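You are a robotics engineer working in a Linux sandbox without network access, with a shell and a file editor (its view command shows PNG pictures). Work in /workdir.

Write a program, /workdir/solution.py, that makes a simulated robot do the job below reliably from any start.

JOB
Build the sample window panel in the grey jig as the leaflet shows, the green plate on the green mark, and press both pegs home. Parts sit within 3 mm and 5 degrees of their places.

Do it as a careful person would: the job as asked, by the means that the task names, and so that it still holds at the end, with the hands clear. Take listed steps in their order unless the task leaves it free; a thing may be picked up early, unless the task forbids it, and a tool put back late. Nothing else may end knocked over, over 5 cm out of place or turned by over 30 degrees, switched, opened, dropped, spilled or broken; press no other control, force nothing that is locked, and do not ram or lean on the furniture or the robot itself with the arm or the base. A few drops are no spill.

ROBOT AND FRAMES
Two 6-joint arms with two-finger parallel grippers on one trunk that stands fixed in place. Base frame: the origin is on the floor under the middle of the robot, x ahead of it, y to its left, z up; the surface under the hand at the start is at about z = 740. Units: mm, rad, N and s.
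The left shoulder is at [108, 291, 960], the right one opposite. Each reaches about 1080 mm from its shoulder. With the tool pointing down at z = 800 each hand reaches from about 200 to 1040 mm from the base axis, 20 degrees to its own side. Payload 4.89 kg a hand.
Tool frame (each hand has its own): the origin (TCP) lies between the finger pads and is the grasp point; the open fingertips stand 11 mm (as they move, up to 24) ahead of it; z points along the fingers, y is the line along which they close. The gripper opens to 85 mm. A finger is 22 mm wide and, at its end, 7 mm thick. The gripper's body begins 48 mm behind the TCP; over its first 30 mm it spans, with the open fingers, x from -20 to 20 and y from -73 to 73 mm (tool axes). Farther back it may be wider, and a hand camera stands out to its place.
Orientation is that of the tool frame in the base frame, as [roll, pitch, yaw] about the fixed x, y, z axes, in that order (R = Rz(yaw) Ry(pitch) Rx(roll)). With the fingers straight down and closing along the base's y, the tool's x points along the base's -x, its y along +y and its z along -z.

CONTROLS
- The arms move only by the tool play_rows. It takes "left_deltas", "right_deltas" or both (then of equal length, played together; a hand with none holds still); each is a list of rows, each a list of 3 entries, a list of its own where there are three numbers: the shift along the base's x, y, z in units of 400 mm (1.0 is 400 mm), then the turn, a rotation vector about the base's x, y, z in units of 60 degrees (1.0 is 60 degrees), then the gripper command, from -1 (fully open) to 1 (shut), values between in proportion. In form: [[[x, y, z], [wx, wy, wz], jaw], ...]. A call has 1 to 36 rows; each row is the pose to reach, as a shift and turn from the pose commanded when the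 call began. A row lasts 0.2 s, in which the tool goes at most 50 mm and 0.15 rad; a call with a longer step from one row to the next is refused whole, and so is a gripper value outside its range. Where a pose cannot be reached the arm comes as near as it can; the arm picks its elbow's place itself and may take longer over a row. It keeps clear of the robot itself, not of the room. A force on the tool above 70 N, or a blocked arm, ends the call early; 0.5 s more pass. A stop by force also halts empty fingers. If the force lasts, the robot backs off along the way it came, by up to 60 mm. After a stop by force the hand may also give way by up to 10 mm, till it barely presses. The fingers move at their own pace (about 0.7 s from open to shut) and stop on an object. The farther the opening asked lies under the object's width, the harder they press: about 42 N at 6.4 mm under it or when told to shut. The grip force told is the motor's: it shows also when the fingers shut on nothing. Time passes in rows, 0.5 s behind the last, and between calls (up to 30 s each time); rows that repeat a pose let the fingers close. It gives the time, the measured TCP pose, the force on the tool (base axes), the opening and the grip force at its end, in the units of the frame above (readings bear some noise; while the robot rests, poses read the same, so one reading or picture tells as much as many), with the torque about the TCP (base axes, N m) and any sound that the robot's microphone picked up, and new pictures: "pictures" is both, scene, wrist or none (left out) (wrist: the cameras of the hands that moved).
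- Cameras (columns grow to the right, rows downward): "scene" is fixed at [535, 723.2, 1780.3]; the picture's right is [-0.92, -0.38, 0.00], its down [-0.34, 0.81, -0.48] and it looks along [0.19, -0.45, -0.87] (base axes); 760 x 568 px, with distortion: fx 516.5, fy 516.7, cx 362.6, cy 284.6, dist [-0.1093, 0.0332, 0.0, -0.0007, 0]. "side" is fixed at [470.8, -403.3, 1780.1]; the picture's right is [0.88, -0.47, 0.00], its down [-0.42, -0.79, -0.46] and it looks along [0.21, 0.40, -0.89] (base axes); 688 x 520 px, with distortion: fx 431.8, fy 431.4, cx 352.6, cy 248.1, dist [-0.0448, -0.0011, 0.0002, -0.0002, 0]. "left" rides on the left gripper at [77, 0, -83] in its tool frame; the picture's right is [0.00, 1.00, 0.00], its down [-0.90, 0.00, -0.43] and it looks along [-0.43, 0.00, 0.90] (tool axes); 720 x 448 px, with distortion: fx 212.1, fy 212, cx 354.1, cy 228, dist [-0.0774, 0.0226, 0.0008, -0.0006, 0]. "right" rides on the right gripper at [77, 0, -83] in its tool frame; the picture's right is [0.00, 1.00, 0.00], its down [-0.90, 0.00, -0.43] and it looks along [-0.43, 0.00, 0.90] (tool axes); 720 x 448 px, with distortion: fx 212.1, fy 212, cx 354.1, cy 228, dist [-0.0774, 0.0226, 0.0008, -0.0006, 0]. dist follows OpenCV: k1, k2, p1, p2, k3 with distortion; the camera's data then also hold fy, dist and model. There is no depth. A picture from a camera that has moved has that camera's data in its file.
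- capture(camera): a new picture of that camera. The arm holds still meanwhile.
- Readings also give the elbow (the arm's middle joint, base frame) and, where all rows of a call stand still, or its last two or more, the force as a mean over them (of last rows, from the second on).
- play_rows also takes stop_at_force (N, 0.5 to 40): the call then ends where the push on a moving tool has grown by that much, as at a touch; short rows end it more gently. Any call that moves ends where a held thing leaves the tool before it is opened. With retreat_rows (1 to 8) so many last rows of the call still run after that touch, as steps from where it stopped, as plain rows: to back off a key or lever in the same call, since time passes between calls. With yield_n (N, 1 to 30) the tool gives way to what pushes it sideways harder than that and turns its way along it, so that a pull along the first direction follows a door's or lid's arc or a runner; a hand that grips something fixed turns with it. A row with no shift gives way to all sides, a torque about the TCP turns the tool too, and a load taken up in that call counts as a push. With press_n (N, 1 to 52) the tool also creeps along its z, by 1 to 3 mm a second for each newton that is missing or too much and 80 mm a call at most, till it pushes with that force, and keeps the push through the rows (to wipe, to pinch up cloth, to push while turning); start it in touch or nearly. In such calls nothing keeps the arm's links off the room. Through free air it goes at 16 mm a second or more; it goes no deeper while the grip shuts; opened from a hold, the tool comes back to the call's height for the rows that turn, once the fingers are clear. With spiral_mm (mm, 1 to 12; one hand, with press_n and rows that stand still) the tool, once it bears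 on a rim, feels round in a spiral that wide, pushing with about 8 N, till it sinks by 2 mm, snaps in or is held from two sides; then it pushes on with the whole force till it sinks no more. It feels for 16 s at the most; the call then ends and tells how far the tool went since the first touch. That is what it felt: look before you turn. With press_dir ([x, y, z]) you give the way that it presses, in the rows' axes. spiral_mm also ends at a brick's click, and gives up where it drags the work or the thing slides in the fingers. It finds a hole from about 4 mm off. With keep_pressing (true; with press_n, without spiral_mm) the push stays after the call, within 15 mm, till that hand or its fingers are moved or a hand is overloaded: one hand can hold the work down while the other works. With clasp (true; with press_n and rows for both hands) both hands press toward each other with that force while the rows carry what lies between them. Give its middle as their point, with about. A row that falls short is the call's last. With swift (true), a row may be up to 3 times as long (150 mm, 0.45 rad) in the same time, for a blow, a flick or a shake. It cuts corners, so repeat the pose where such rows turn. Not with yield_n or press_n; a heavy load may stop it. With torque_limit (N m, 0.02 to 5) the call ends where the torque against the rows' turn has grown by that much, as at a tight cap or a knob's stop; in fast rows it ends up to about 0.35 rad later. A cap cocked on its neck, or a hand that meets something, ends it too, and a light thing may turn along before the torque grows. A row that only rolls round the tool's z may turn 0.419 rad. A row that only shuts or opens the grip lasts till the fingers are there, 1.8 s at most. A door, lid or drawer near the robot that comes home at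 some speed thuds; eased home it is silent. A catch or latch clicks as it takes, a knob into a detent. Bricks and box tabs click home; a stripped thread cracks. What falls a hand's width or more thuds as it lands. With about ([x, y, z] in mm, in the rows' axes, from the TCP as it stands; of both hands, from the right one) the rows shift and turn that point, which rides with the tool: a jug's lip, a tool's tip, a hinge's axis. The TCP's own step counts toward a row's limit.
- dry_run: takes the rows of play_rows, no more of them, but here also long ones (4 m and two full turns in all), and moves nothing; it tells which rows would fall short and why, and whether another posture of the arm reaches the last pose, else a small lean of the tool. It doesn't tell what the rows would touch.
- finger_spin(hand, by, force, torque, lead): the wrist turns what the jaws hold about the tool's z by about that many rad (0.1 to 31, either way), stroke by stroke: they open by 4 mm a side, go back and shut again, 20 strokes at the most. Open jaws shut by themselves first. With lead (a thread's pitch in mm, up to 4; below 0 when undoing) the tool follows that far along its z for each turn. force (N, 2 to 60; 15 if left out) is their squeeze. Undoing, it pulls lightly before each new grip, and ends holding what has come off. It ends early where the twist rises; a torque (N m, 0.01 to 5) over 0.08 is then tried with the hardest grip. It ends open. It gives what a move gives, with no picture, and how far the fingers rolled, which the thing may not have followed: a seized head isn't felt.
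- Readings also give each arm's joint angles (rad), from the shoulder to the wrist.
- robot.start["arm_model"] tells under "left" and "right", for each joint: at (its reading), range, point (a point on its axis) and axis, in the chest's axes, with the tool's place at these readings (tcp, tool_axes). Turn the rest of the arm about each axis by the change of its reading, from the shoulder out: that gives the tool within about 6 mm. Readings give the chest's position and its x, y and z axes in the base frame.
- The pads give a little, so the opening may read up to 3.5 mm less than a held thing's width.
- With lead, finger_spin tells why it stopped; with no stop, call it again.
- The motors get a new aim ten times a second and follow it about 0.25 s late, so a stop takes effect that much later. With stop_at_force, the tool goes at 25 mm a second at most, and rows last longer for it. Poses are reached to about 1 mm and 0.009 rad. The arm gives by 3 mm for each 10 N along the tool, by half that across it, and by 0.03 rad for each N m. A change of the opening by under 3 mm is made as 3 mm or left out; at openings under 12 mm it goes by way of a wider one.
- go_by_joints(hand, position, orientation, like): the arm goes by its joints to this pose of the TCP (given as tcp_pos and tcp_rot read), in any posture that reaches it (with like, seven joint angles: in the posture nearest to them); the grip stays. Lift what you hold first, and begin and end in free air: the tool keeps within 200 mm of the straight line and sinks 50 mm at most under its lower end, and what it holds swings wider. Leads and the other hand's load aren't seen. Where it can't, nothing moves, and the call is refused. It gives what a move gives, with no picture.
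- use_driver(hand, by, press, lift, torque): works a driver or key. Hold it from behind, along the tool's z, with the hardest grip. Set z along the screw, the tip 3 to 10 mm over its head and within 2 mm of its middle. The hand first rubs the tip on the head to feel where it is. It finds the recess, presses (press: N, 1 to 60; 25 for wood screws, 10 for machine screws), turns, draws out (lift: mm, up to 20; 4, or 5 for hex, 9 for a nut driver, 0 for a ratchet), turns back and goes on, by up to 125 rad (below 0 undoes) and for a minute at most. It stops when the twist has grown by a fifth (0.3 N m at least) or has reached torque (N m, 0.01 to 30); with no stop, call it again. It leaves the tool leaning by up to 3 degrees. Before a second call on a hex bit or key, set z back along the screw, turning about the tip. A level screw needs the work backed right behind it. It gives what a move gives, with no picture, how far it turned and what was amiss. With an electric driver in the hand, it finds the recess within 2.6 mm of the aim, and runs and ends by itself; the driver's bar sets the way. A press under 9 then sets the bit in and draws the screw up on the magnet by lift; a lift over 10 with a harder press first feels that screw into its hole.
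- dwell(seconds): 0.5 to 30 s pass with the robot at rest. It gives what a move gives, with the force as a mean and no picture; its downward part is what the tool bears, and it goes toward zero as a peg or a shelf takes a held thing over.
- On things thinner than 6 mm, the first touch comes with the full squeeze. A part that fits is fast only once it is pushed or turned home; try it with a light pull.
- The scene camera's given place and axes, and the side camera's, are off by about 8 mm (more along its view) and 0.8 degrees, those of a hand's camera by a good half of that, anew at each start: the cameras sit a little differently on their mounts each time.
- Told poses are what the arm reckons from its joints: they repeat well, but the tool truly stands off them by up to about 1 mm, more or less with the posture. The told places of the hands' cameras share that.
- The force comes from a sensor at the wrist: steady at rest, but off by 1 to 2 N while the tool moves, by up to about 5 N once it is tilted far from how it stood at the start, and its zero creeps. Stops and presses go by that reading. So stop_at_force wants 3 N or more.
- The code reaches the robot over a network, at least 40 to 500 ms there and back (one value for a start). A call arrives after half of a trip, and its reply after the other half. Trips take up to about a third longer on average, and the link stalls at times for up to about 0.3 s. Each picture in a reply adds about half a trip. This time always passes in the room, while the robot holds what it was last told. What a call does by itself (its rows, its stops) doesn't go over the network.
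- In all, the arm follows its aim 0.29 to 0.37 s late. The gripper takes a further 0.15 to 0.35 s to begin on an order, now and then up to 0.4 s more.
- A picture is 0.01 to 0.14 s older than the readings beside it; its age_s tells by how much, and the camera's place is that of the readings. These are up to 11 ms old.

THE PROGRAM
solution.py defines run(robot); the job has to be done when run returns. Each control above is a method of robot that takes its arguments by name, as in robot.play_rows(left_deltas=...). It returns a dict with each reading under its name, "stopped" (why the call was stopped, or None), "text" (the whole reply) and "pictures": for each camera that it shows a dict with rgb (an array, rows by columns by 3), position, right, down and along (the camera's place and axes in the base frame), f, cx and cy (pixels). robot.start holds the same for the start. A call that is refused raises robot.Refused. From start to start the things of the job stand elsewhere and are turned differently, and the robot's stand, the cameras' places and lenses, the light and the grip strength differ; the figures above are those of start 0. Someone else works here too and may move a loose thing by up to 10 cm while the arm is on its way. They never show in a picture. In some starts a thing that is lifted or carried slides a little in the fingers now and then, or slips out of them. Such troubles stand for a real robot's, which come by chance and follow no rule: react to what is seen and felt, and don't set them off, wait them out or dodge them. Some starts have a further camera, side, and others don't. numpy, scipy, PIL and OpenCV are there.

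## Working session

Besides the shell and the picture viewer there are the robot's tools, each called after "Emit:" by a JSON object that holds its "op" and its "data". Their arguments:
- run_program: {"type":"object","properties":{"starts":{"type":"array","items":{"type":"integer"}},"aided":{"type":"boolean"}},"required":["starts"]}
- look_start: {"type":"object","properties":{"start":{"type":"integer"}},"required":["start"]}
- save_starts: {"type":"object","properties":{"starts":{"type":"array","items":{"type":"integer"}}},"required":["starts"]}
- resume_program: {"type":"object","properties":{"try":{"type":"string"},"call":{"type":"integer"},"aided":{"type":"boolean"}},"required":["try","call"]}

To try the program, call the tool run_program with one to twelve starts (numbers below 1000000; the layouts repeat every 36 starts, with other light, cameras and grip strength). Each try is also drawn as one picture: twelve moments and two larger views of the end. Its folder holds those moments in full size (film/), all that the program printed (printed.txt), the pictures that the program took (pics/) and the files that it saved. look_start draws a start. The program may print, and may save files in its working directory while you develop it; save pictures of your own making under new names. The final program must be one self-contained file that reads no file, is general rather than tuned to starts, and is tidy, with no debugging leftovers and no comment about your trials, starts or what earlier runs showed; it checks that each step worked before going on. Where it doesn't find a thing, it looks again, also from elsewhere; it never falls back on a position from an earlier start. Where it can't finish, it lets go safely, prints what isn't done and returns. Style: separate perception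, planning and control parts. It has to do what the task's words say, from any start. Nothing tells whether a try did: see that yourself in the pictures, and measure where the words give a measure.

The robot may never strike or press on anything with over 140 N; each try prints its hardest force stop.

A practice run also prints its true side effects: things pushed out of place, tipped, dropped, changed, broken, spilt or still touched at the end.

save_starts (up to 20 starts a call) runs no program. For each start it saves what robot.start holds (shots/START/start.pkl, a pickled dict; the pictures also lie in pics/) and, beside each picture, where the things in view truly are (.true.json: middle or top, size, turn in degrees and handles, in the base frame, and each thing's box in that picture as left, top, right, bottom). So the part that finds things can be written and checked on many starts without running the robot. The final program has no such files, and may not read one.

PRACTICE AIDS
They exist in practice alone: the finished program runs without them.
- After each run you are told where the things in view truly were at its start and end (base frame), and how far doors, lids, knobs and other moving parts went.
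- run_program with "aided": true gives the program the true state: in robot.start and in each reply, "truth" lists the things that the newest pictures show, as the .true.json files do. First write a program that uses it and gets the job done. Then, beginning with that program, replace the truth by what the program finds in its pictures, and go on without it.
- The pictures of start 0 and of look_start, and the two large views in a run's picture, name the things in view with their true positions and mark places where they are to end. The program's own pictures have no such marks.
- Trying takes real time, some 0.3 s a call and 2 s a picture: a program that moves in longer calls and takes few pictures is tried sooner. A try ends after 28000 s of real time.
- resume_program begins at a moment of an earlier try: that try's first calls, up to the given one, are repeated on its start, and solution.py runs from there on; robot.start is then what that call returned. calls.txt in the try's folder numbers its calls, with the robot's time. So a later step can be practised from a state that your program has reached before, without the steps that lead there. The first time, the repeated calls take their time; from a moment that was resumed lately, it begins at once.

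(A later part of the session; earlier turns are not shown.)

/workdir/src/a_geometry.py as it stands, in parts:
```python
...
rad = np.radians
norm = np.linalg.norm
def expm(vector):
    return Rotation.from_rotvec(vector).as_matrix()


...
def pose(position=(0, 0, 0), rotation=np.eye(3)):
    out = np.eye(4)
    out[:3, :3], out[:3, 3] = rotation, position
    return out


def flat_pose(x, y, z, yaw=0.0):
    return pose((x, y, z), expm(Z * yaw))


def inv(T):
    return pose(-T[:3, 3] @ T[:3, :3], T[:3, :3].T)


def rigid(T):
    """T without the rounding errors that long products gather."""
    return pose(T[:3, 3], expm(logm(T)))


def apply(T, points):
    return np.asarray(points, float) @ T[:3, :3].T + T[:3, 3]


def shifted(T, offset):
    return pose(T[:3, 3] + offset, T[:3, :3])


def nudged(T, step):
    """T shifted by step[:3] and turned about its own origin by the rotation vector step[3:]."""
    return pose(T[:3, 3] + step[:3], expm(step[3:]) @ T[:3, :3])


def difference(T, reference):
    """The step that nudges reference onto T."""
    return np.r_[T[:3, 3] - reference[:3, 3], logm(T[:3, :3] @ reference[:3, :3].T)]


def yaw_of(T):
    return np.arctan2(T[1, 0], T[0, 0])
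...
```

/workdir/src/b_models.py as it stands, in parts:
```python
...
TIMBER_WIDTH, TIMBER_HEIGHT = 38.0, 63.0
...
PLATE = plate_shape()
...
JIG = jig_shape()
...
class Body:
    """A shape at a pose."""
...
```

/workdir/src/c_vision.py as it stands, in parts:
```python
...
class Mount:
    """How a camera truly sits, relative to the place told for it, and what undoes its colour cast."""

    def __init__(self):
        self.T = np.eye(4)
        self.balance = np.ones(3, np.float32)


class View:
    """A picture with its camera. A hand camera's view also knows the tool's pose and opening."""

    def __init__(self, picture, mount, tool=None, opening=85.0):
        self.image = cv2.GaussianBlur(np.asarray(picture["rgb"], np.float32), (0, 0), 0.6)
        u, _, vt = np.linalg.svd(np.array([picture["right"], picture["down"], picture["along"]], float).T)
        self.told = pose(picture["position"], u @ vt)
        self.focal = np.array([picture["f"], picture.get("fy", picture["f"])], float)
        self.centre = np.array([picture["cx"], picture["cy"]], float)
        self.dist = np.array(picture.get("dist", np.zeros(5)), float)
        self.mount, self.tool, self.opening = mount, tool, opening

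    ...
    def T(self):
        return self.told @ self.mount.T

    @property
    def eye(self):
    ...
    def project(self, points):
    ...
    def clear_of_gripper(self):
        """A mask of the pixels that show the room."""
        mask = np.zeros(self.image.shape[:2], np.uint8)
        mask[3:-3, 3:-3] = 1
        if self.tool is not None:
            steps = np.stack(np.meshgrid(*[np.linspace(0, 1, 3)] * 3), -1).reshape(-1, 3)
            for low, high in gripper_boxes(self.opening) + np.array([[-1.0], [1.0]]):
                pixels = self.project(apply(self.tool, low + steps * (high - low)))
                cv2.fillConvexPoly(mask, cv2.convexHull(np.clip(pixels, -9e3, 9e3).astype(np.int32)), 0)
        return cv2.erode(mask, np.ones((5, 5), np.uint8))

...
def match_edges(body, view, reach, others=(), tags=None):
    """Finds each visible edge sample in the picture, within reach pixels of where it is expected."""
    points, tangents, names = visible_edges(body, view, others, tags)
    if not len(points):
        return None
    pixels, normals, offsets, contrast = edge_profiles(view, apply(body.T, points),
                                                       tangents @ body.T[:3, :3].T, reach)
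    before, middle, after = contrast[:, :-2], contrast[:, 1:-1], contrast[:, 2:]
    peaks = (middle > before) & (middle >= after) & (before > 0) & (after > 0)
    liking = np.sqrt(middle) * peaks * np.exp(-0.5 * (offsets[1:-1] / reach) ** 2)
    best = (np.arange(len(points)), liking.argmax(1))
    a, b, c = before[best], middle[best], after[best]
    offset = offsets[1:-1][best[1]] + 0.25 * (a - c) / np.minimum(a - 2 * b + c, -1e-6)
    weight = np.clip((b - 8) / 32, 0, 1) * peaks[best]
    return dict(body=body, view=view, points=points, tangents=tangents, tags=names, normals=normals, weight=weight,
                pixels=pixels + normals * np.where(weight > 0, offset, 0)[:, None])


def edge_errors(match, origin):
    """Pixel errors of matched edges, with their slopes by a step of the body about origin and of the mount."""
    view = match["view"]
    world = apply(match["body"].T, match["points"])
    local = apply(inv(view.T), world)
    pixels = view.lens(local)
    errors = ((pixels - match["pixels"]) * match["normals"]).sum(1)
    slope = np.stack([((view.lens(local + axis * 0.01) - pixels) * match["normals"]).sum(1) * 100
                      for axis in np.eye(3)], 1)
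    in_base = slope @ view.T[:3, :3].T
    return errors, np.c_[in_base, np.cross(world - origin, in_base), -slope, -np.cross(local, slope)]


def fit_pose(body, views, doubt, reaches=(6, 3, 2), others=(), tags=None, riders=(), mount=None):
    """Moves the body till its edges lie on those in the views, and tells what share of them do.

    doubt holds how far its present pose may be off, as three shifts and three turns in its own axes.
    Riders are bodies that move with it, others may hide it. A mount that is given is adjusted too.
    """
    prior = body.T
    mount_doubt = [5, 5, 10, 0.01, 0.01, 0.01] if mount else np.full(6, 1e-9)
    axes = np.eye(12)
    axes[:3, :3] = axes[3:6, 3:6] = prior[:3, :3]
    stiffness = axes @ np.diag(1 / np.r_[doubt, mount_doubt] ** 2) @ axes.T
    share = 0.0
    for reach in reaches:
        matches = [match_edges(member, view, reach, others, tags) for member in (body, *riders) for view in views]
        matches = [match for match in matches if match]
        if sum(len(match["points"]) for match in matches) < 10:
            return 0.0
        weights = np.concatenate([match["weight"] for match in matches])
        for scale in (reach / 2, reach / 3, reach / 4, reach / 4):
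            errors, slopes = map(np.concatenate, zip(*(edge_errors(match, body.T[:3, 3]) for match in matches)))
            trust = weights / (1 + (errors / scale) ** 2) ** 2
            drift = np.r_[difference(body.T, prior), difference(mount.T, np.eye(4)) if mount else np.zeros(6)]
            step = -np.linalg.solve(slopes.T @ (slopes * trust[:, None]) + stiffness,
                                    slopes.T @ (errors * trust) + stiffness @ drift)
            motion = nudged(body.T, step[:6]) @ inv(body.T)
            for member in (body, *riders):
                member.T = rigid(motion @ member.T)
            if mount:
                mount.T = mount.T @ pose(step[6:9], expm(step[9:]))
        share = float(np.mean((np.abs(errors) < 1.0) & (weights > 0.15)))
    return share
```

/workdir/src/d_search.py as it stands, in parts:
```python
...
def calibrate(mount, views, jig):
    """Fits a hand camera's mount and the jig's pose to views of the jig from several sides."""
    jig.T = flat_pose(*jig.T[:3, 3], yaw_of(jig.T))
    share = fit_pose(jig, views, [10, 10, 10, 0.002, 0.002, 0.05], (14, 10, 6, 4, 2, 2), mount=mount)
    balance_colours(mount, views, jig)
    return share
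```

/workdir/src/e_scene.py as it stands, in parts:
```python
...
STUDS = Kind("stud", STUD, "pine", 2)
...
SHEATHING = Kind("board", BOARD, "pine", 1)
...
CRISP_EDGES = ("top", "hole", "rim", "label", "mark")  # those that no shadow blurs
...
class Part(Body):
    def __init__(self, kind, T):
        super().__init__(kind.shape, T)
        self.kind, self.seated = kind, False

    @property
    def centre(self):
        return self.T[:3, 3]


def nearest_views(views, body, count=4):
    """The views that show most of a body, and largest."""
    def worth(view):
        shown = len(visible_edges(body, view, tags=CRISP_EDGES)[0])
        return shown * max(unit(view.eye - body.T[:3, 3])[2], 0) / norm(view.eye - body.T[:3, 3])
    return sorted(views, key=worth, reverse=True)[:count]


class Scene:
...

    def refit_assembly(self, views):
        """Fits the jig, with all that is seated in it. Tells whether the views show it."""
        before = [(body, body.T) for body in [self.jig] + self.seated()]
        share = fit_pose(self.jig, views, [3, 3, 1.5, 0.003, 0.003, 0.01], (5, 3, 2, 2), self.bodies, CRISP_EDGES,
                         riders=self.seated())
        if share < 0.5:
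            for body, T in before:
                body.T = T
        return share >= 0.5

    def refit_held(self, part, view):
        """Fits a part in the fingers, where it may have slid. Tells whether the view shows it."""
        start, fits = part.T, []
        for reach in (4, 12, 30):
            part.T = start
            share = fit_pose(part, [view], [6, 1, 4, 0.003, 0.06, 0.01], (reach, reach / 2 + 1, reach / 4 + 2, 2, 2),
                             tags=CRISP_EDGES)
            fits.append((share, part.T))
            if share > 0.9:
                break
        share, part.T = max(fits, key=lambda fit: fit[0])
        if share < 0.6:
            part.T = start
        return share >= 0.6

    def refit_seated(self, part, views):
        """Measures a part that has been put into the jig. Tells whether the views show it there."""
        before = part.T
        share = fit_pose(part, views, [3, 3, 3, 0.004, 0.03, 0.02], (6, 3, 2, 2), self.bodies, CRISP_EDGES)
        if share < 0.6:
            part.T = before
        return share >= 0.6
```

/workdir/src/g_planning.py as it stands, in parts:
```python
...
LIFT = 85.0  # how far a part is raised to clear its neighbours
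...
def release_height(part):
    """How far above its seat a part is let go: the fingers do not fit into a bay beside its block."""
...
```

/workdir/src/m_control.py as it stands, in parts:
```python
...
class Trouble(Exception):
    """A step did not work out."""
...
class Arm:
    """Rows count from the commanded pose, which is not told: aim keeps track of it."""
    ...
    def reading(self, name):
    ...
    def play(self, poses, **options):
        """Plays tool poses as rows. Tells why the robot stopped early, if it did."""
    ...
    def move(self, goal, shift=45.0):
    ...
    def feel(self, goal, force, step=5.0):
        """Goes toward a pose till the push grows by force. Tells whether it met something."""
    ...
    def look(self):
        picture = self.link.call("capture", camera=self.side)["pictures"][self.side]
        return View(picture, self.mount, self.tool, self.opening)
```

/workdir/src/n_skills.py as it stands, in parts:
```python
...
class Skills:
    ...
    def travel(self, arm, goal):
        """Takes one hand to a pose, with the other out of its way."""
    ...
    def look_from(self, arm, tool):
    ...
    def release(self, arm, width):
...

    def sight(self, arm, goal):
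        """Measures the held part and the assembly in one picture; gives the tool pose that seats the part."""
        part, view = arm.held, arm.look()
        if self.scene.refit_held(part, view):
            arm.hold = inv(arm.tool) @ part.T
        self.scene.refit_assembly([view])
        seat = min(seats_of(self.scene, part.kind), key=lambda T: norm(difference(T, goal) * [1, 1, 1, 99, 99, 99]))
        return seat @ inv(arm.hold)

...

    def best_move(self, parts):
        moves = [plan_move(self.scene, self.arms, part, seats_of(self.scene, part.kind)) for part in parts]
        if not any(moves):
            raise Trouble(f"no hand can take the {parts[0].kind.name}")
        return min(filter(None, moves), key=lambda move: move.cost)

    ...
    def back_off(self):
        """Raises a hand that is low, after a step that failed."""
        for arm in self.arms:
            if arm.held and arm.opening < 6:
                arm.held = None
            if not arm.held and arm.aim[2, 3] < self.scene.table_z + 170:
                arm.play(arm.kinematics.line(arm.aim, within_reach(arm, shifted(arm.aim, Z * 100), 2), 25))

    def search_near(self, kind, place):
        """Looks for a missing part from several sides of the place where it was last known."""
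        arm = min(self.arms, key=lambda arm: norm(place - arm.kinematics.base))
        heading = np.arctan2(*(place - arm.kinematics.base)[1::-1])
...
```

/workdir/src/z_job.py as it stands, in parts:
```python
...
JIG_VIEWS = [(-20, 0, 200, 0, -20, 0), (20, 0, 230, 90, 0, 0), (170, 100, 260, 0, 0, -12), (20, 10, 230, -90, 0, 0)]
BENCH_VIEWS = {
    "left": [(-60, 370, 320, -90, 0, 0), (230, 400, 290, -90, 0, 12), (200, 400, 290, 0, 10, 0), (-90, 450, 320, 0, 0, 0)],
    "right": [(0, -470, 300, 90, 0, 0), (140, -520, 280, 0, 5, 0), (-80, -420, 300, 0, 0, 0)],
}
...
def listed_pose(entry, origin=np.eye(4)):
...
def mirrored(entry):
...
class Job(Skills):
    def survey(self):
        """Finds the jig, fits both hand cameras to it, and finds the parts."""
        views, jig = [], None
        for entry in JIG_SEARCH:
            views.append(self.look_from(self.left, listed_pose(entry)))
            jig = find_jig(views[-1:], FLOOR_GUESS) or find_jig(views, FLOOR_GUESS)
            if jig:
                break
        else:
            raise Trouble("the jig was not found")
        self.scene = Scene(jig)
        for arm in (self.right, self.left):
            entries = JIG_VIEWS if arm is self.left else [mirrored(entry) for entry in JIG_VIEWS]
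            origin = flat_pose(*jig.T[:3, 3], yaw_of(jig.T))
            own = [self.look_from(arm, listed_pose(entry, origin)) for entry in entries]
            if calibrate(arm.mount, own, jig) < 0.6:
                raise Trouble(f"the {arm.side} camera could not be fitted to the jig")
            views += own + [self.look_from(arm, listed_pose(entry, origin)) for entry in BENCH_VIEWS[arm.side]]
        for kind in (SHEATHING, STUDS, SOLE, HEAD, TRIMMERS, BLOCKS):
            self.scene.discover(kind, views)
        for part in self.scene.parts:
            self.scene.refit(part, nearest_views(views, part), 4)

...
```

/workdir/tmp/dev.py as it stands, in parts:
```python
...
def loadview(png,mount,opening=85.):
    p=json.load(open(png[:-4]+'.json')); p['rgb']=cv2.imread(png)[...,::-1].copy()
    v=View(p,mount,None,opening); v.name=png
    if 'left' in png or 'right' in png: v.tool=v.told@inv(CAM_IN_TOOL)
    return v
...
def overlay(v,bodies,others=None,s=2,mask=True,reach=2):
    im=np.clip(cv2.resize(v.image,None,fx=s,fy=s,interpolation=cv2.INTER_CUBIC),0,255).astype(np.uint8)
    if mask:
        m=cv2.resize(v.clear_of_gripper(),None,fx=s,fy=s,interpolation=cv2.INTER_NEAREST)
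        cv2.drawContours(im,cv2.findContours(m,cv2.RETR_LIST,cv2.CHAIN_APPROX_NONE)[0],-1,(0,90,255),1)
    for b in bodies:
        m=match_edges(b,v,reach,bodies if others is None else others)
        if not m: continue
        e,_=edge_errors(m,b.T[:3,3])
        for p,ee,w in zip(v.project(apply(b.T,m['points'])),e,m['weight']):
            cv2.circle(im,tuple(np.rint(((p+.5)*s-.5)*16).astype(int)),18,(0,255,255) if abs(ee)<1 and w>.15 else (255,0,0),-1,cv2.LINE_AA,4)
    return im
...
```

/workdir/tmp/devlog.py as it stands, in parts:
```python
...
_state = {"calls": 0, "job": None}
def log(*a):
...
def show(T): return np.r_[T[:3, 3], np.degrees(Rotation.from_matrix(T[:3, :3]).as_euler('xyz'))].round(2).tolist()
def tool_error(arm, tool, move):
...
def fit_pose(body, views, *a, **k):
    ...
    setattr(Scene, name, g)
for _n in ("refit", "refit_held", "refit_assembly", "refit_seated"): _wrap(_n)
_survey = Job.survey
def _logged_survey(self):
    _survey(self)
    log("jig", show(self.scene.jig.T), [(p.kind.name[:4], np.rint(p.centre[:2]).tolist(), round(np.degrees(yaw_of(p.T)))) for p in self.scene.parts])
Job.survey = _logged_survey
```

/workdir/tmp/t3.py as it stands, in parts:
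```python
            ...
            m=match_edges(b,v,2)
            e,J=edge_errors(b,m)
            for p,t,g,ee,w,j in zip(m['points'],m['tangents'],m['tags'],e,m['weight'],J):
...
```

View /workdir/tmp/a.png

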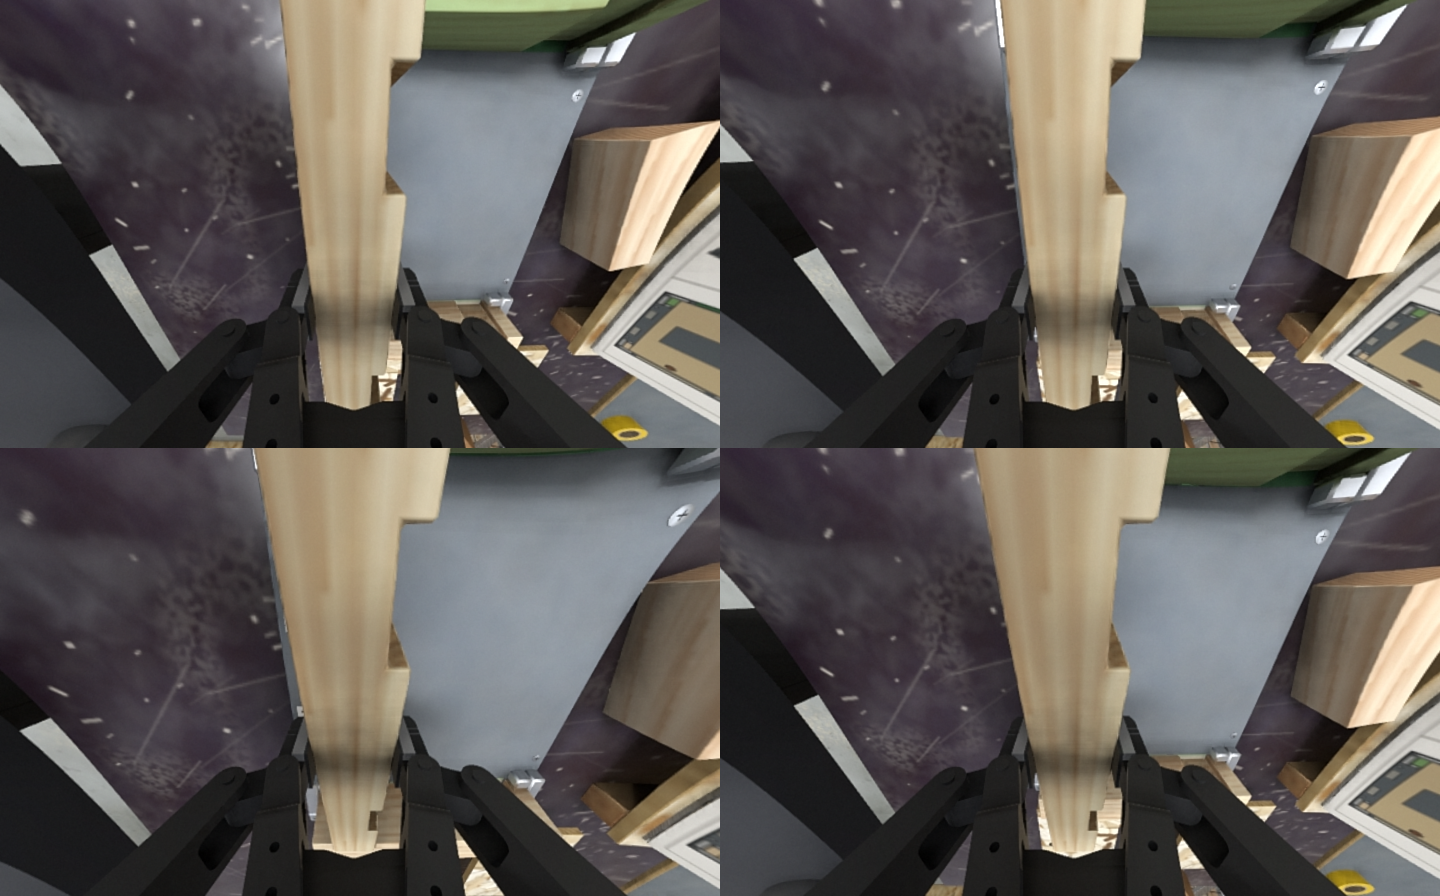

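```bash
cd /workdir && python3 - <<'E'
p='src/c_vision.py'; s=open(p).read()
s=s.replace('''    """How a camera truly sits, relative to the place told for it, and what undoes its colour cast."""

    def __init__(self):
        self.T = np.eye(4)
''','''    """How a camera truly sits relative to the place told for it, how its arm's poses are off, and its colour cast."""

    def __init__(self):
        self.T, self.arm_error = np.eye(4), np.eye(4)
''')
s=s.replace('''    def __init__(self, picture, mount, tool=None, opening=85.0):''','''    def __init__(self, picture, mount, told_tool=None, opening=85.0):''')
s=s.replace("self.mount, self.tool, self.opening = mount, tool, opening","self.mount, self.told_tool, self.opening = mount, told_tool, opening")
s=s.replace("        return self.told @ self.mount.T\n","        return self.mount.arm_error @ self.told @ self.mount.T\n")
s=s.replace("if self.tool is not None:","if self.told_tool is not None:")
s=s.replace("pixels = self.project(apply(self.tool, low + steps * (high - low)))","pixels = self.project(apply(self.mount.arm_error @ self.told_tool, low + steps * (high - low)))")
s=s.replace("others=(), tags=None, riders=(), mount=None):","others=(), tags=None, mount=None):")
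s=s.replace("    Riders are bodies that move with it, others may hide it. A mount that is given is adjusted too.","    Other bodies may hide it. A mount that is given is adjusted along with the pose.")
s=s.replace('''        matches = [match_edges(member, view, reach, others, tags) for member in (body, *riders) for view in views]
        matches = [match for match in matches if match]
''','''        matches = list(filter(None, (match_edges(body, view, reach, others, tags) for view in views)))
''')
s=s.replace('''            motion = nudged(body.T, step[:6]) @ inv(body.T)
            for member in (body, *riders):
                member.T = rigid(motion @ member.T)
''','''            body.T = nudged(body.T, step[:6])
''')
s=s.replace("edge_errors(match, body.T[:3, 3]) for","edge_errors(body, match) for").replace("def edge_errors(match, origin):","def edge_errors(body, match):")
s=s.replace('''with their slopes by a step of the body about origin and of the mount."""''','''with their slopes by the body's pose and the camera's mount."""''')
s=s.replace('world = apply(match["body"].T, match["points"])','world = apply(body.T, match["points"])').replace("np.cross(world - origin, in_base)","np.cross(world - body.T[:3, 3], in_base)").replace("dict(body=body, view=view","dict(view=view")
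open(p,'w').write(s)
p='tmp/dev.py'; s=open(p).read()
s=s.replace("edge_errors(m,b.T[:3,3])","edge_errors(b,m)").replace("v.tool=v.told@","v.told_tool=v.told@")
open(p,'w').write(s)

p='src/e_scene.py'; s=open(p).read()
a=s.index('    def refit_assembly'); b=s.index('    def refit_held')
s=s[:a]+s[b:]
s=s.replace('''share = fit_pose(part, views, [3, 3, 3, 0.004, 0.03, 0.02], (6, 3, 2, 2), self.bodies, CRISP_EDGES)''','''share = fit_pose(part, views, [3, 3, 3, 0.004, 0.03, 0.02], (6, 3, 2, 2), self.bodies, CRISP_EDGES)''')
open(p,'w').write(s)

p='src/m_control.py'; s=open(p).read()
s=s.replace('''    @property
    def tool(self):
        return pose(self.reading("tcp_pos"), Rotation.from_euler("xyz", self.reading("tcp_rot")).as_matrix())
''','''    @property
    def told_tool(self):
        return pose(self.reading("tcp_pos"), Rotation.from_euler("xyz", self.reading("tcp_rot")).as_matrix())

    @property
    def tool(self):
        return self.mount.arm_error @ self.told_tool

    def set_error(self, error):
        """Takes on how the poses that this arm tells are off."""
        self.aim = error @ inv(self.mount.arm_error) @ self.aim
        self.mount.arm_error = error
''').replace("return View(picture, self.mount, self.tool, self.opening)","return View(picture, self.mount, self.told_tool, self.opening)")
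open(p,'w').write(s)

p='src/z_job.py'; s=open(p).read()
a=s.index("        for arm in (self.right, self.left):"); b=s.index("        for kind in (SHEATHING, STUDS")
s=s[:a]+'''        for arm in self.arms:
            entries = JIG_VIEWS if arm is self.left else [mirrored(entry) for entry in JIG_VIEWS]
            own = [self.look_from(arm, listed_pose(entry, jig.T)) for entry in entries]
            seen = jig if arm is self.left else Body(JIG, jig.T)
            if calibrate(arm.mount, own, seen) < 0.6:
                raise Trouble(f"the {arm.side} camera could not be fitted to the jig")
            arm.set_error(jig.T @ inv(seen.T))
            views += own + [self.look_from(arm, listed_pose(entry, jig.T)) for entry in BENCH_VIEWS[arm.side]]
'''+s[b:]
s=s.replace("        self.scene = Scene(jig)\n","        jig.T = flat_pose(*jig.T[:3, 3], yaw_of(jig.T))\n        self.scene = Scene(jig)\n")
open(p,'w').write(s)
p='src/d_search.py'; s=open(p).read()
s=s.replace("    jig.T = flat_pose(*jig.T[:3, 3], yaw_of(jig.T))\n","").replace("[10, 10, 10, 0.002, 0.002, 0.05]","[10, 10, 10, 1e-4, 1e-4, 0.05]")
open(p,'w').write(s)

p='src/g_planning.py'; s=open(p).read()
s+='''def entry_path(part, seat, rim, toward):
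    """Poses that take a part into a close fit corner first, the way one does it by hand.

    The lowest corner (the one toward the given point) dips in well clear of the walls and is slid against
    the end wall; the other end follows, both are slid against the side walls, and the part is righted.
    """
    length = part.shape.size[0]
    sx, sy = np.where(apply(inv(seat), toward)[:2] < 0, -1, 1)
    corner = part.shape.size / 2 * [sx, sy, -1]
    # outward along and across, depth under the rim, rise of the other end (mm), roll (degrees)
    stages = np.array([(-1.5, -1.5, -8, 7, 6), (-1.5, -1.5, 3, 7, 6), (1.5, -1.5, 3, 7, 6), (1.5, -1.5, 3, 0, 6),
                       (1.0, 1.5, 3, 0, 6), (0, 1.5, 6, 0, 0), (0, 0, 12, 0, 0)])
    rows = [stages[0]] + [a + (b - a) * share for a, b in zip(stages, stages[1:]) for share in (0.34, 0.67, 1, 1, 1)]
    return [seat @ pose(corner + [sx * along, sy * across, rim - depth], expm([-sy * rad(roll), sx * rise / length, 0]))
            @ pose(-corner) for along, across, depth, rise, roll in rows]


'''
open(p,'w').write(s)

p='src/n_skills.py'; s=open(p).read()
a=s.index('    def sight('); b=s.index('    def best_move(')
s=s[:a]+'''    def check_hold(self, arm):
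        """Measures how the held part sits in the fingers; gives the angle by which it has turned there."""
        before = arm.hold
        if not self.scene.refit_held(arm.held, arm.look()):
            raise Trouble(f"the {arm.held.kind.name} is not seen in the fingers")
        arm.hold = inv(arm.tool) @ arm.held.T
        return norm(difference(arm.hold, before)[3:])

    def enter(self, arm, seat):
        """Starts the held part into its seat. Tells whether both its ends went in."""
        part = arm.held
        rim = 24.0 if part.shape is PLATE else TIMBER_HEIGHT
        rows = [T @ inv(arm.hold) for T in entry_path(part, seat, rim, arm.kinematics.base)]
        arm.move(rows[0], 20)
        log("   before entry", tool_error(arm, rows[0], None))
        met = arm.play(rows[1:], stop_at_force=25)
        log("   after entry", met, tool_error(arm, seat @ inv(arm.hold), None), arm.push, arm.reading("wrist_torque"))
        return self.check_hold(arm) * part.shape.size[0] / 2 < 5 and not met

    def seat(self, move):
        arm, part, seat = move.arm, move.part, move.goal
        floor = release_height(part)
        self.travel(arm, shifted(seat, Z * LIFT) @ inv(arm.hold))
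        self.check_hold(arm)
        for attempt in range(4):
            if part.kind is SHEATHING:
                arm.move(shifted(seat, Z * 6) @ inv(arm.hold), 20)
            if part.kind is SHEATHING or self.enter(arm, seat):
                met = arm.feel(shifted(seat, Z * (floor or -3)) @ inv(arm.hold), 20, 3.0)
                log("   after descent", met, tool_error(arm, seat @ inv(arm.hold), move), arm.push, arm.reading("wrist_torque"))
                if part.centre[2] - seat[2, 3] < floor + 3:
                    break
            arm.move(shifted(arm.aim, Z * (seat[2, 3] + LIFT + 10 - part.centre[2])), 10)
            self.check_hold(arm)
        else:
            raise Trouble(f"the {part.kind.name} does not go in")
        self.release(arm, move.grasp.width + 9)
        part.T, part.seated = seat, True
        self.scene.refit_seated(part, [arm.look()])
        log("   seated at", show(inv(self.scene.jig.T) @ part.T))

'''+s[b:]
open(p,'w').write(s)
p='tmp/devlog.py'; s=open(p).read()
s=s.replace('("refit", "refit_held", "refit_assembly", "refit_seated")','("refit", "refit_held", "refit_seated")')
s+='''_look = Arm.look
def _logged_look(self):
    v = _look(self); job = _state["job"]
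    if job is not None and job.scene is not None:
        _state.setdefault("looks", []).append(dict(call=_state["calls"], side=self.side, told=v.told, mount=(self.mount.T, self.mount.arm_error, self.mount.balance), opening=self.opening, jig=job.scene.jig.T, parts=[(p.kind.name, p.T, p.seated, p is self.held) for p in job.scene.parts]))
        _pickle.dump(_state["looks"], open("looks.pkl", "wb"))
    return v
Arm.look = _logged_look
_init = Skills.__init__
def _logged_init(self, robot):
    _init(self, robot); _state["job"] = self
Skills.__init__ = _logged_init
'''
s=s.replace('''    log("jig", show''','''    log("right error", show(inv(self.scene.jig.T) @ self.right.mount.arm_error @ self.scene.jig.T), "mounts", show(self.left.mount.T), show(self.right.mount.T))
    log("jig", show''')
open(p,'w').write(s)
E
./build.sh tmp/devlog.py
```

```text
(no output)
```

Emit:
{"op": "run_program", "data": {"starts": [1,4,17,27,12,26]}}

```text
start 1: the program ran to its end; ended at 364 s after 181 calls; force stops 0; side effects: none; picture: runs/010_start1/film.png
truly, at the start (base frame, mm): sole plate middle [625.0, 500.0, 771.0], turned 179.0 degrees; head plate middle [601.0, 571.0, 771.0], turned 174.0 degrees; wall stud middle [547.0, 356.0, 771.0], turned 180.0 degrees; window trimmer middle [889.0, 428.0, 771.0], turned 86.0 degrees; insulation block middle [467.0, -416.0, 770.0], turned -115.0 degrees; wall stud middle [642.0, 432.0, 771.0], turned -177.0 degrees; window trimmer middle [832.0, 10.0, 771.0], turned -103.0 degrees; insulation block middle [645.0, -436.0, 770.0], turned -89.0 degrees; sheathing board middle [675.0, -220.0, 776.0], turned 0.0 degrees; oak peg middle [889.0, 606.0, 749.0], turned 46.0 degrees; oak peg middle [618.0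, 676.0, 749.0], turned 35.0 degrees
truly, at the end (base frame, mm): sole plate middle [630.0, 271.0, 789.0], turned 180.0 degrees; head plate middle [630.0, -52.0, 789.0], turned 0.0 degrees; wall stud middle [549.0, 109.0, 789.0], turned -90.0 degrees; window trimmer middle [631.0, 34.0, 789.0], turned 0.0 degrees; insulation block middle [630.0, 227.0, 788.0], turned -90.0 degrees; wall stud middle [711.0, 110.0, 789.0], turned 90.0 degrees; window trimmer middle [630.0, 184.0, 789.0], turned -180.0 degrees; insulation block middle [630.0, -9.0, 788.0], turned -90.0 degrees; sheathing board middle [632.0, 109.0, 825.0], turned 90.0 degrees; oak peg middle [889.0, 606.0, 749.0], turned 46.0 degrees; oak peg middle [618.0, 676.0, 749.0], turned 35.0 degrees; leaflet middle [994.0, 110.0, 923.0], turned -90.0 degrees

start 4: the program ran to its end; ended at 368 s after 147 calls; force stops 0; side effects: none; picture: runs/010_start4/film.png
truly, at the start (base frame, mm): sole plate middle [665.0, 439.0, 771.0], turned -179.0 degrees; head plate middle [850.0, 603.0, 771.0], turned -2.0 degrees; wall stud middle [692.0, 300.0, 771.0], turned -2.0 degrees; window trimmer middle [881.0, 166.0, 771.0], turned -97.0 degrees; insulation block middle [522.0, -463.0, 770.0], turned 120.0 degrees; wall stud middle [651.0, 372.0, 771.0], turned -3.0 degrees; window trimmer middle [876.0, -52.0, 771.0], turned 77.0 degrees; insulation block middle [737.0, -489.0, 770.0], turned -177.0 degrees; sheathing board middle [725.0, -270.0, 776.0], turned 0.0 degrees; oak peg middle [548.0, 508.0, 749.0], turned -24.0 degrees; oak peg middle [928.0, 340.0, 749.0], turned 131.0 degrees
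truly, at the end (base frame, mm): sole plate middle [681.0, 221.0, 789.0], turned 180.0 degrees; head plate middle [680.0, -102.0, 789.0], turned 0.0 degrees; wall stud middle [762.0, 60.0, 789.0], turned 90.0 degrees; window trimmer middle [681.0, 134.0, 789.0], turned -179.0 degrees; insulation block middle [522.0, -463.0, 770.0], turned 120.0 degrees; wall stud middle [599.0, 59.0, 789.0], turned -90.0 degrees; window trimmer middle [664.0, -5.0, 822.0], turned 14.0 degrees; insulation block middle [737.0, -489.0, 770.0], turned -177.0 degrees; sheathing board middle [725.0, -270.0, 776.0], turned 0.0 degrees; oak peg middle [548.0, 508.0, 749.0], turned -24.0 degrees; oak peg middle [928.0, 340.0, 749.0], turned 131.0 degrees; leaflet middle [1041.0, 63.0, 923.0], turned -90.0 degrees
Trying again: the trimmer is not seen in the fingers
Trying again: the trimmer is not where it was
Not done: the trimmer was not found again

start 17: the program ran to its end; ended at 382 s after 188 calls; force stops 0; side effects: none; picture: runs/010_start17/film.png
truly, at the start (base frame, mm): sole plate middle [625.0, 450.0, 771.0], turned 179.0 degrees; head plate middle [625.0, 520.0, 771.0], turned -179.0 degrees; wall stud middle [633.0, 306.0, 771.0], turned -5.0 degrees; window trimmer middle [917.0, 380.0, 771.0], turned -10.0 degrees; insulation block middle [544.0, -470.0, 770.0], turned -49.0 degrees; wall stud middle [655.0, 380.0, 771.0], turned 1.0 degrees; window trimmer middle [828.0, 71.0, 771.0], turned 107.0 degrees; insulation block middle [778.0, -476.0, 770.0], turned 30.0 degrees; sheathing board middle [675.0, -270.0, 776.0], turned 0.0 degrees; oak peg middle [958.0, 448.0, 749.0], turned -19.0 degrees; oak peg middle [670.0, 597.0, 749.0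], turned 126.0 degrees
truly, at the end (base frame, mm): sole plate middle [630.0, 221.0, 789.0], turned 180.0 degrees; head plate middle [630.0, -102.0, 789.0], turned 0.0 degrees; wall stud middle [711.0, 60.0, 789.0], turned 90.0 degrees; window trimmer middle [630.0, -15.0, 789.0], turned -180.0 degrees; insulation block middle [630.0, -58.0, 788.0], turned -90.0 degrees; wall stud middle [548.0, 59.0, 789.0], turned -90.0 degrees; window trimmer middle [630.0, 134.0, 789.0], turned 1.0 degrees; insulation block middle [631.0, 178.0, 788.0], turned 90.0 degrees; sheathing board middle [629.0, 60.0, 825.0], turned 90.0 degrees; oak peg middle [958.0, 448.0, 749.0], turned -19.0 degrees; oak peg middle [670.0, 597.0, 749.0], turned 126.0 degrees; leaflet middle [994.0, 60.0, 923.0], turned -90.0 degrees

start 27: the program ran to its end; ended at 421 s after 178 calls; force stops 0; side effects: none; picture: runs/010_start27/film.png
truly, at the start (base frame, mm): sole plate middle [625.0, 500.0, 771.0], turned 179.0 degrees; head plate middle [525.0, 604.0, 771.0], turned 22.0 degrees; wall stud middle [636.0, 350.0, 771.0], turned -1.0 degrees; window trimmer middle [835.0, 202.0, 771.0], turned -99.0 degrees; insulation block middle [477.0, -399.0, 770.0], turned 102.0 degrees; wall stud middle [608.0, 431.0, 771.0], turned -4.0 degrees; window trimmer middle [819.0, 41.0, 771.0], turned -95.0 degrees; insulation block middle [748.0, -394.0, 770.0], turned 112.0 degrees; sheathing board middle [675.0, -220.0, 776.0], turned 0.0 degrees; oak peg middle [766.0, 655.0, 749.0], turned 146.0 degrees; oak peg middle [904.0, 601.0, 749.0], turned 137.0 degrees
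truly, at the end (base frame, mm): sole plate middle [630.0, 271.0, 789.0], turned -180.0 degrees; head plate middle [630.0, -52.0, 789.0], turned 0.0 degrees; wall stud middle [711.0, 110.0, 789.0], turned 90.0 degrees; window trimmer middle [630.0, 185.0, 789.0], turned -180.0 degrees; insulation block middle [631.0, 228.0, 788.0], turned 90.0 degrees; wall stud middle [549.0, 110.0, 789.0], turned -90.0 degrees; window trimmer middle [630.0, 35.0, 789.0], turned -180.0 degrees; insulation block middle [629.0, -7.0, 788.0], turned 90.0 degrees; sheathing board middle [630.0, 111.0, 825.0], turned 90.0 degrees; oak peg middle [766.0, 655.0, 749.0], turned 146.0 degrees; oak peg middle [904.0, 601.0, 749.0], turned 137.0 degrees; leaflet middle [994.0, 110.0, 923.0], turned -90.0 degrees

start 12: the program ran to its end; ended at 256 s after 123 calls; force stops 0; side effects: none; picture: runs/010_start12/film.png
truly, at the start (base frame, mm): sole plate middle [679.0, 450.0, 771.0], turned -180.0 degrees; head plate middle [703.0, 517.0, 771.0], turned -180.0 degrees; wall stud middle [670.0, 311.0, 771.0], turned 177.0 degrees; window trimmer middle [868.0, 247.0, 771.0], turned -87.0 degrees; insulation block middle [607.0, -490.0, 770.0], turned -99.0 degrees; wall stud middle [701.0, 381.0, 771.0], turned -2.0 degrees; window trimmer middle [887.0, 4.0, 771.0], turned 69.0 degrees; insulation block middle [756.0, -515.0, 770.0], turned 69.0 degrees; sheathing board middle [725.0, -270.0, 776.0], turned 0.0 degrees; oak peg middle [976.0, 466.0, 749.0], turned 80.0 degrees; oak peg middle [813.0, 596.0, 749.0], turned -139.0 degrees
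truly, at the end (base frame, mm): sole plate middle [681.0, 220.0, 789.0], turned 180.0 degrees; head plate middle [680.0, -102.0, 789.0], turned 0.0 degrees; wall stud middle [670.0, 291.0, 768.0], turned -180.0 degrees; window trimmer middle [868.0, 247.0, 771.0], turned -87.0 degrees; insulation block middle [607.0, -490.0, 770.0], turned -99.0 degrees; wall stud middle [600.0, 59.0, 789.0], turned -90.0 degrees; window trimmer middle [887.0, 4.0, 771.0], turned 69.0 degrees; insulation block middle [756.0, -515.0, 770.0], turned 69.0 degrees; sheathing board middle [725.0, -270.0, 776.0], turned 0.0 degrees; oak peg middle [976.0, 466.0, 749.0], turned 80.0 degrees; oak peg middle [815.0, 594.0, 749.0], turned -88.0 degrees
Trying again: the left arm was stopped: stopped in row 5 (left hand): the held thing left the tool; the commanded pose is now the measured one
Trying again: the fingers met something at the stud
Trying again: the fingers met something at the stud
Not done: the stud was not found again

start 26: the program ran to its end; ended at 289 s after 131 calls; force stops 0; side effects: none; picture: runs/010_start26/film.png
truly, at the start (base frame, mm): sole plate middle [521.0, 548.0, 771.0], turned 175.0 degrees; head plate middle [563.0, 656.0, 771.0], turned -176.0 degrees; wall stud middle [609.0, 414.0, 771.0], turned -1.0 degrees; window trimmer middle [900.0, 472.0, 771.0], turned -177.0 degrees; insulation block middle [488.0, -389.0, 770.0], turned -134.0 degrees; wall stud middle [659.0, 481.0, 771.0], turned 0.0 degrees; window trimmer middle [840.0, 56.0, 771.0], turned -92.0 degrees; insulation block middle [667.0, -356.0, 770.0], turned -150.0 degrees; sheathing board middle [675.0, -170.0, 776.0], turned 0.0 degrees; oak peg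 middle [705.0, 547.0, 749.0], turned 101.0 degrees; oak peg middle [875.0, 652.0, 749.0], turned -41.0 degrees
truly, at the end (base frame, mm): sole plate middle [630.0, 321.0, 789.0], turned 180.0 degrees; head plate middle [629.0, -2.0, 789.0], turned 0.0 degrees; wall stud middle [701.0, 164.0, 821.0], turned 94.0 degrees; window trimmer middle [900.0, 472.0, 771.0], turned -177.0 degrees; insulation block middle [488.0, -389.0, 770.0], turned -134.0 degrees; wall stud middle [549.0, 159.0, 789.0], turned -90.0 degrees; window trimmer middle [840.0, 56.0, 771.0], turned -92.0 degrees; insulation block middle [667.0, -356.0, 770.0], turned -150.0 degrees; sheathing board middle [675.0, -170.0, 776.0], turned 0.0 degrees; oak peg middle [705.0, 547.0, 749.0], turned 101.0 degrees; oak peg middle [875.0, 652.0, 749.0], turned -41.0 degrees; leaflet middle [994.0, 160.0, 923.0], turned -90.0 degrees
Trying again: the stud does not go in
Trying again: the stud is not where it was
Not done: the stud was not found again
```

```bash
cd /workdir/runs && grep -h "right error" 010_*/log.txt | cut -c1-190; echo; awk '/move stud/{n++} n>=2' 010_start26/log.txt | cut -c1-150 | head -40; echo; awk '/move trimmer/{n++} n>=2' 010_start4/log.txt | cut -c1-150 | head -16
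```

```text
[34] right error [-2.69, -0.63, -2.21, 0.0, 0.0, 0.06] mounts [-0.52, -5.76, -1.34, 0.22, 0.05, 0.01] [0.81, -3.48, -1.18, -0.25, 0.61, 0.04]
[34] right error [-1.2, 0.26, 1.74, 0.0, 0.0, -0.14] mounts [2.46, -1.81, -0.3, 0.11, 0.39, -0.04] [-0.02, -0.69, -8.65, 0.06, -0.03, 0.48]
[34] right error [-1.77, 1.02, 0.65, 0.0, -0.0, 0.0] mounts [0.79, -1.87, 3.32, -0.35, 0.13, 0.27] [-1.79, -0.34, -6.89, 0.27, 0.52, -0.08]
[34] right error [-0.71, -1.33, -0.13, 0.0, -0.0, -0.08] mounts [0.72, 5.06, -0.89, -0.11, 0.31, -0.18] [2.48, 1.24, 1.61, 0.07, 0.57, -0.16]
[34] right error [-2.5, -0.18, 0.34, 0.0, 0.0, 0.08] mounts [3.3, 1.81, 3.44, -0.33, 0.49, -0.38] [1.64, -2.03, 3.11, 0.07, -0.06, -0.04]
[34] right error [0.09, 1.69, -0.78, -0.0, 0.0, 0.16] mounts [1.4, 1.79, -3.42, -0.34, 0.1, -0.86] [-0.89, 0.31, 0.95, -0.38, -0.46, -0.13]

[87] move stud L c0.0 (s0 p0 r0 d28) [608.67, 413.85, 768.64, -0.1, -0.17, -1.39]
[89]     refit stud True [0.96, 0.65] [-0.4  0.3  0.3] [0.  0.8 0.6]
[91]    gripped 38.0 33.5 [-2.5 -0.6  5.5]
[94]     refit_held stud True [0.83, 0.88, 0.9] [-1.  -0.2  2.1] [ 0.  13.3 -1.4]
[95]    before entry off(part axes) [-0.3 -0.4  0.1] mrad [0.  0.3 3.6]
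[96]    after entry None off(part axes) [-0.1 -0.3 51.4] mrad [ 0.5 -7.7  0.7] [-0.3 -1.3  1.9] [0.3, 0.0, 0.02]
[97]     refit_held stud True [0.93] [ 0.1  0.8 -1.5] [ -0.2 -52.8  -0.9]
[99]     refit_held stud True [0.86, 0.95] [-0.3 -0.2  0.3] [ 0.  17.5  5.8]
[100]    before entry off(part axes) [-0.  -0.1  0.2] mrad [-1.9  1.4 -1.7]
[101]    after entry None off(part axes) [-0.1  0.1 51.6] mrad [ 3.3 -9.9  0.6] [-0.6 -2.3  2.5] [0.24, 0.14, 0.15]
[102]     refit_held stud True [0.91] [ 0.2  0.1 -0. ] [  0.  -44.   -3.6]
[104]     refit_held stud True [0.79, 0.9] [-0.   0.   0.6] [-0.  26.9  7.4]
[105]    before entry off(part axes) [ 0.2 -0.5  0.4] mrad [ 0.1 -2.7  2.4]
[106]    after entry None off(part axes) [-0.2  0.5 52.1] mrad [  3.2 -11.    2.3] [ 1.3 -2.2  3.7] [0.22, 0.07, 0.17]
[107]     refit_held stud True [0.88, 0.88, 0.88] [-0.   0.2 -0.6] [ -0.  -41.9  -6.4]
[109]     refit_held stud True [0.72, 0.9] [ 0.4 -0.5  0.6] [ 0.2 38.1  5.8]
[110]    before entry off(part axes) [ 0.2 -0.1  0.2] mrad [ 3.5  2.9 -1.4]
[111]    after entry None off(part axes) [-0.1 -0.3 51.4] mrad [ -1.7 -10.8   1.8] [-0.6 -1.4  2.4] [0.2, 0.02, 0.11]
[112]     refit_held stud True [0.93] [-0.1  0.8 -0.8] [ -0.2 -44.   -7. ]
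[114]     refit_held stud True [0.84, 0.93] [ 0.3 -0.5  0.8] [ 0.1 36.5  7.4]
[122]     refit stud False [0.33, 0.26] [0. 0. 0.] [0. 0. 0.]

[122] move trimmer L c0.0 (s0 p0 r0 d28) [881.14, 166.82, 771.08, 0.01, 0.02, 83.03]
[124]     refit trimmer True [1.0] [-0.1  0.4 -0.5] [-0.1 -0.2 -1.2]
[126]    gripped 38.0 25.6 [ 0.1 -0.6  0.1]
[129]     refit_held trimmer True [0.63, 0.9, 0.77] [-0.1  1.4 -0.5] [ -0.3 -10.9  -5. ]
[130]    before entry off(part axes) [0.4 0.  0.3] mrad [ 0.1 -1.2  1.5]
[131]    after entry None off(part axes) [ 0.3  0.6 51.1] mrad [-2.   1.1 -0.9] [-0.6  0.6 -0.5] [0.15, 0.07, -0.03]
[132]     refit_held trimmer True [0.79, 0.77, 0.81] [-2.7 -0.1  0.1] [  0.  -26.1  -0.1]
[133]    after descent False off(part axes) [-1.7 -0.3 -1.3] mrad [-4.1  3.  -1.8] [-4.6 -0.9  5.5] [0.12, 0.34, 0.01]
[136]     refit_seated trimmer True [0.97] [ 1.2 -0.  -0.7] [ 0.  -2.2  0.2]
[136]    seated at [1.11, 75.13, 30.84, 0.0, -0.13, 0.49]
[139]     refit trimmer False [0.3] [0. 0. 0.] [0. 0. 0.]
```

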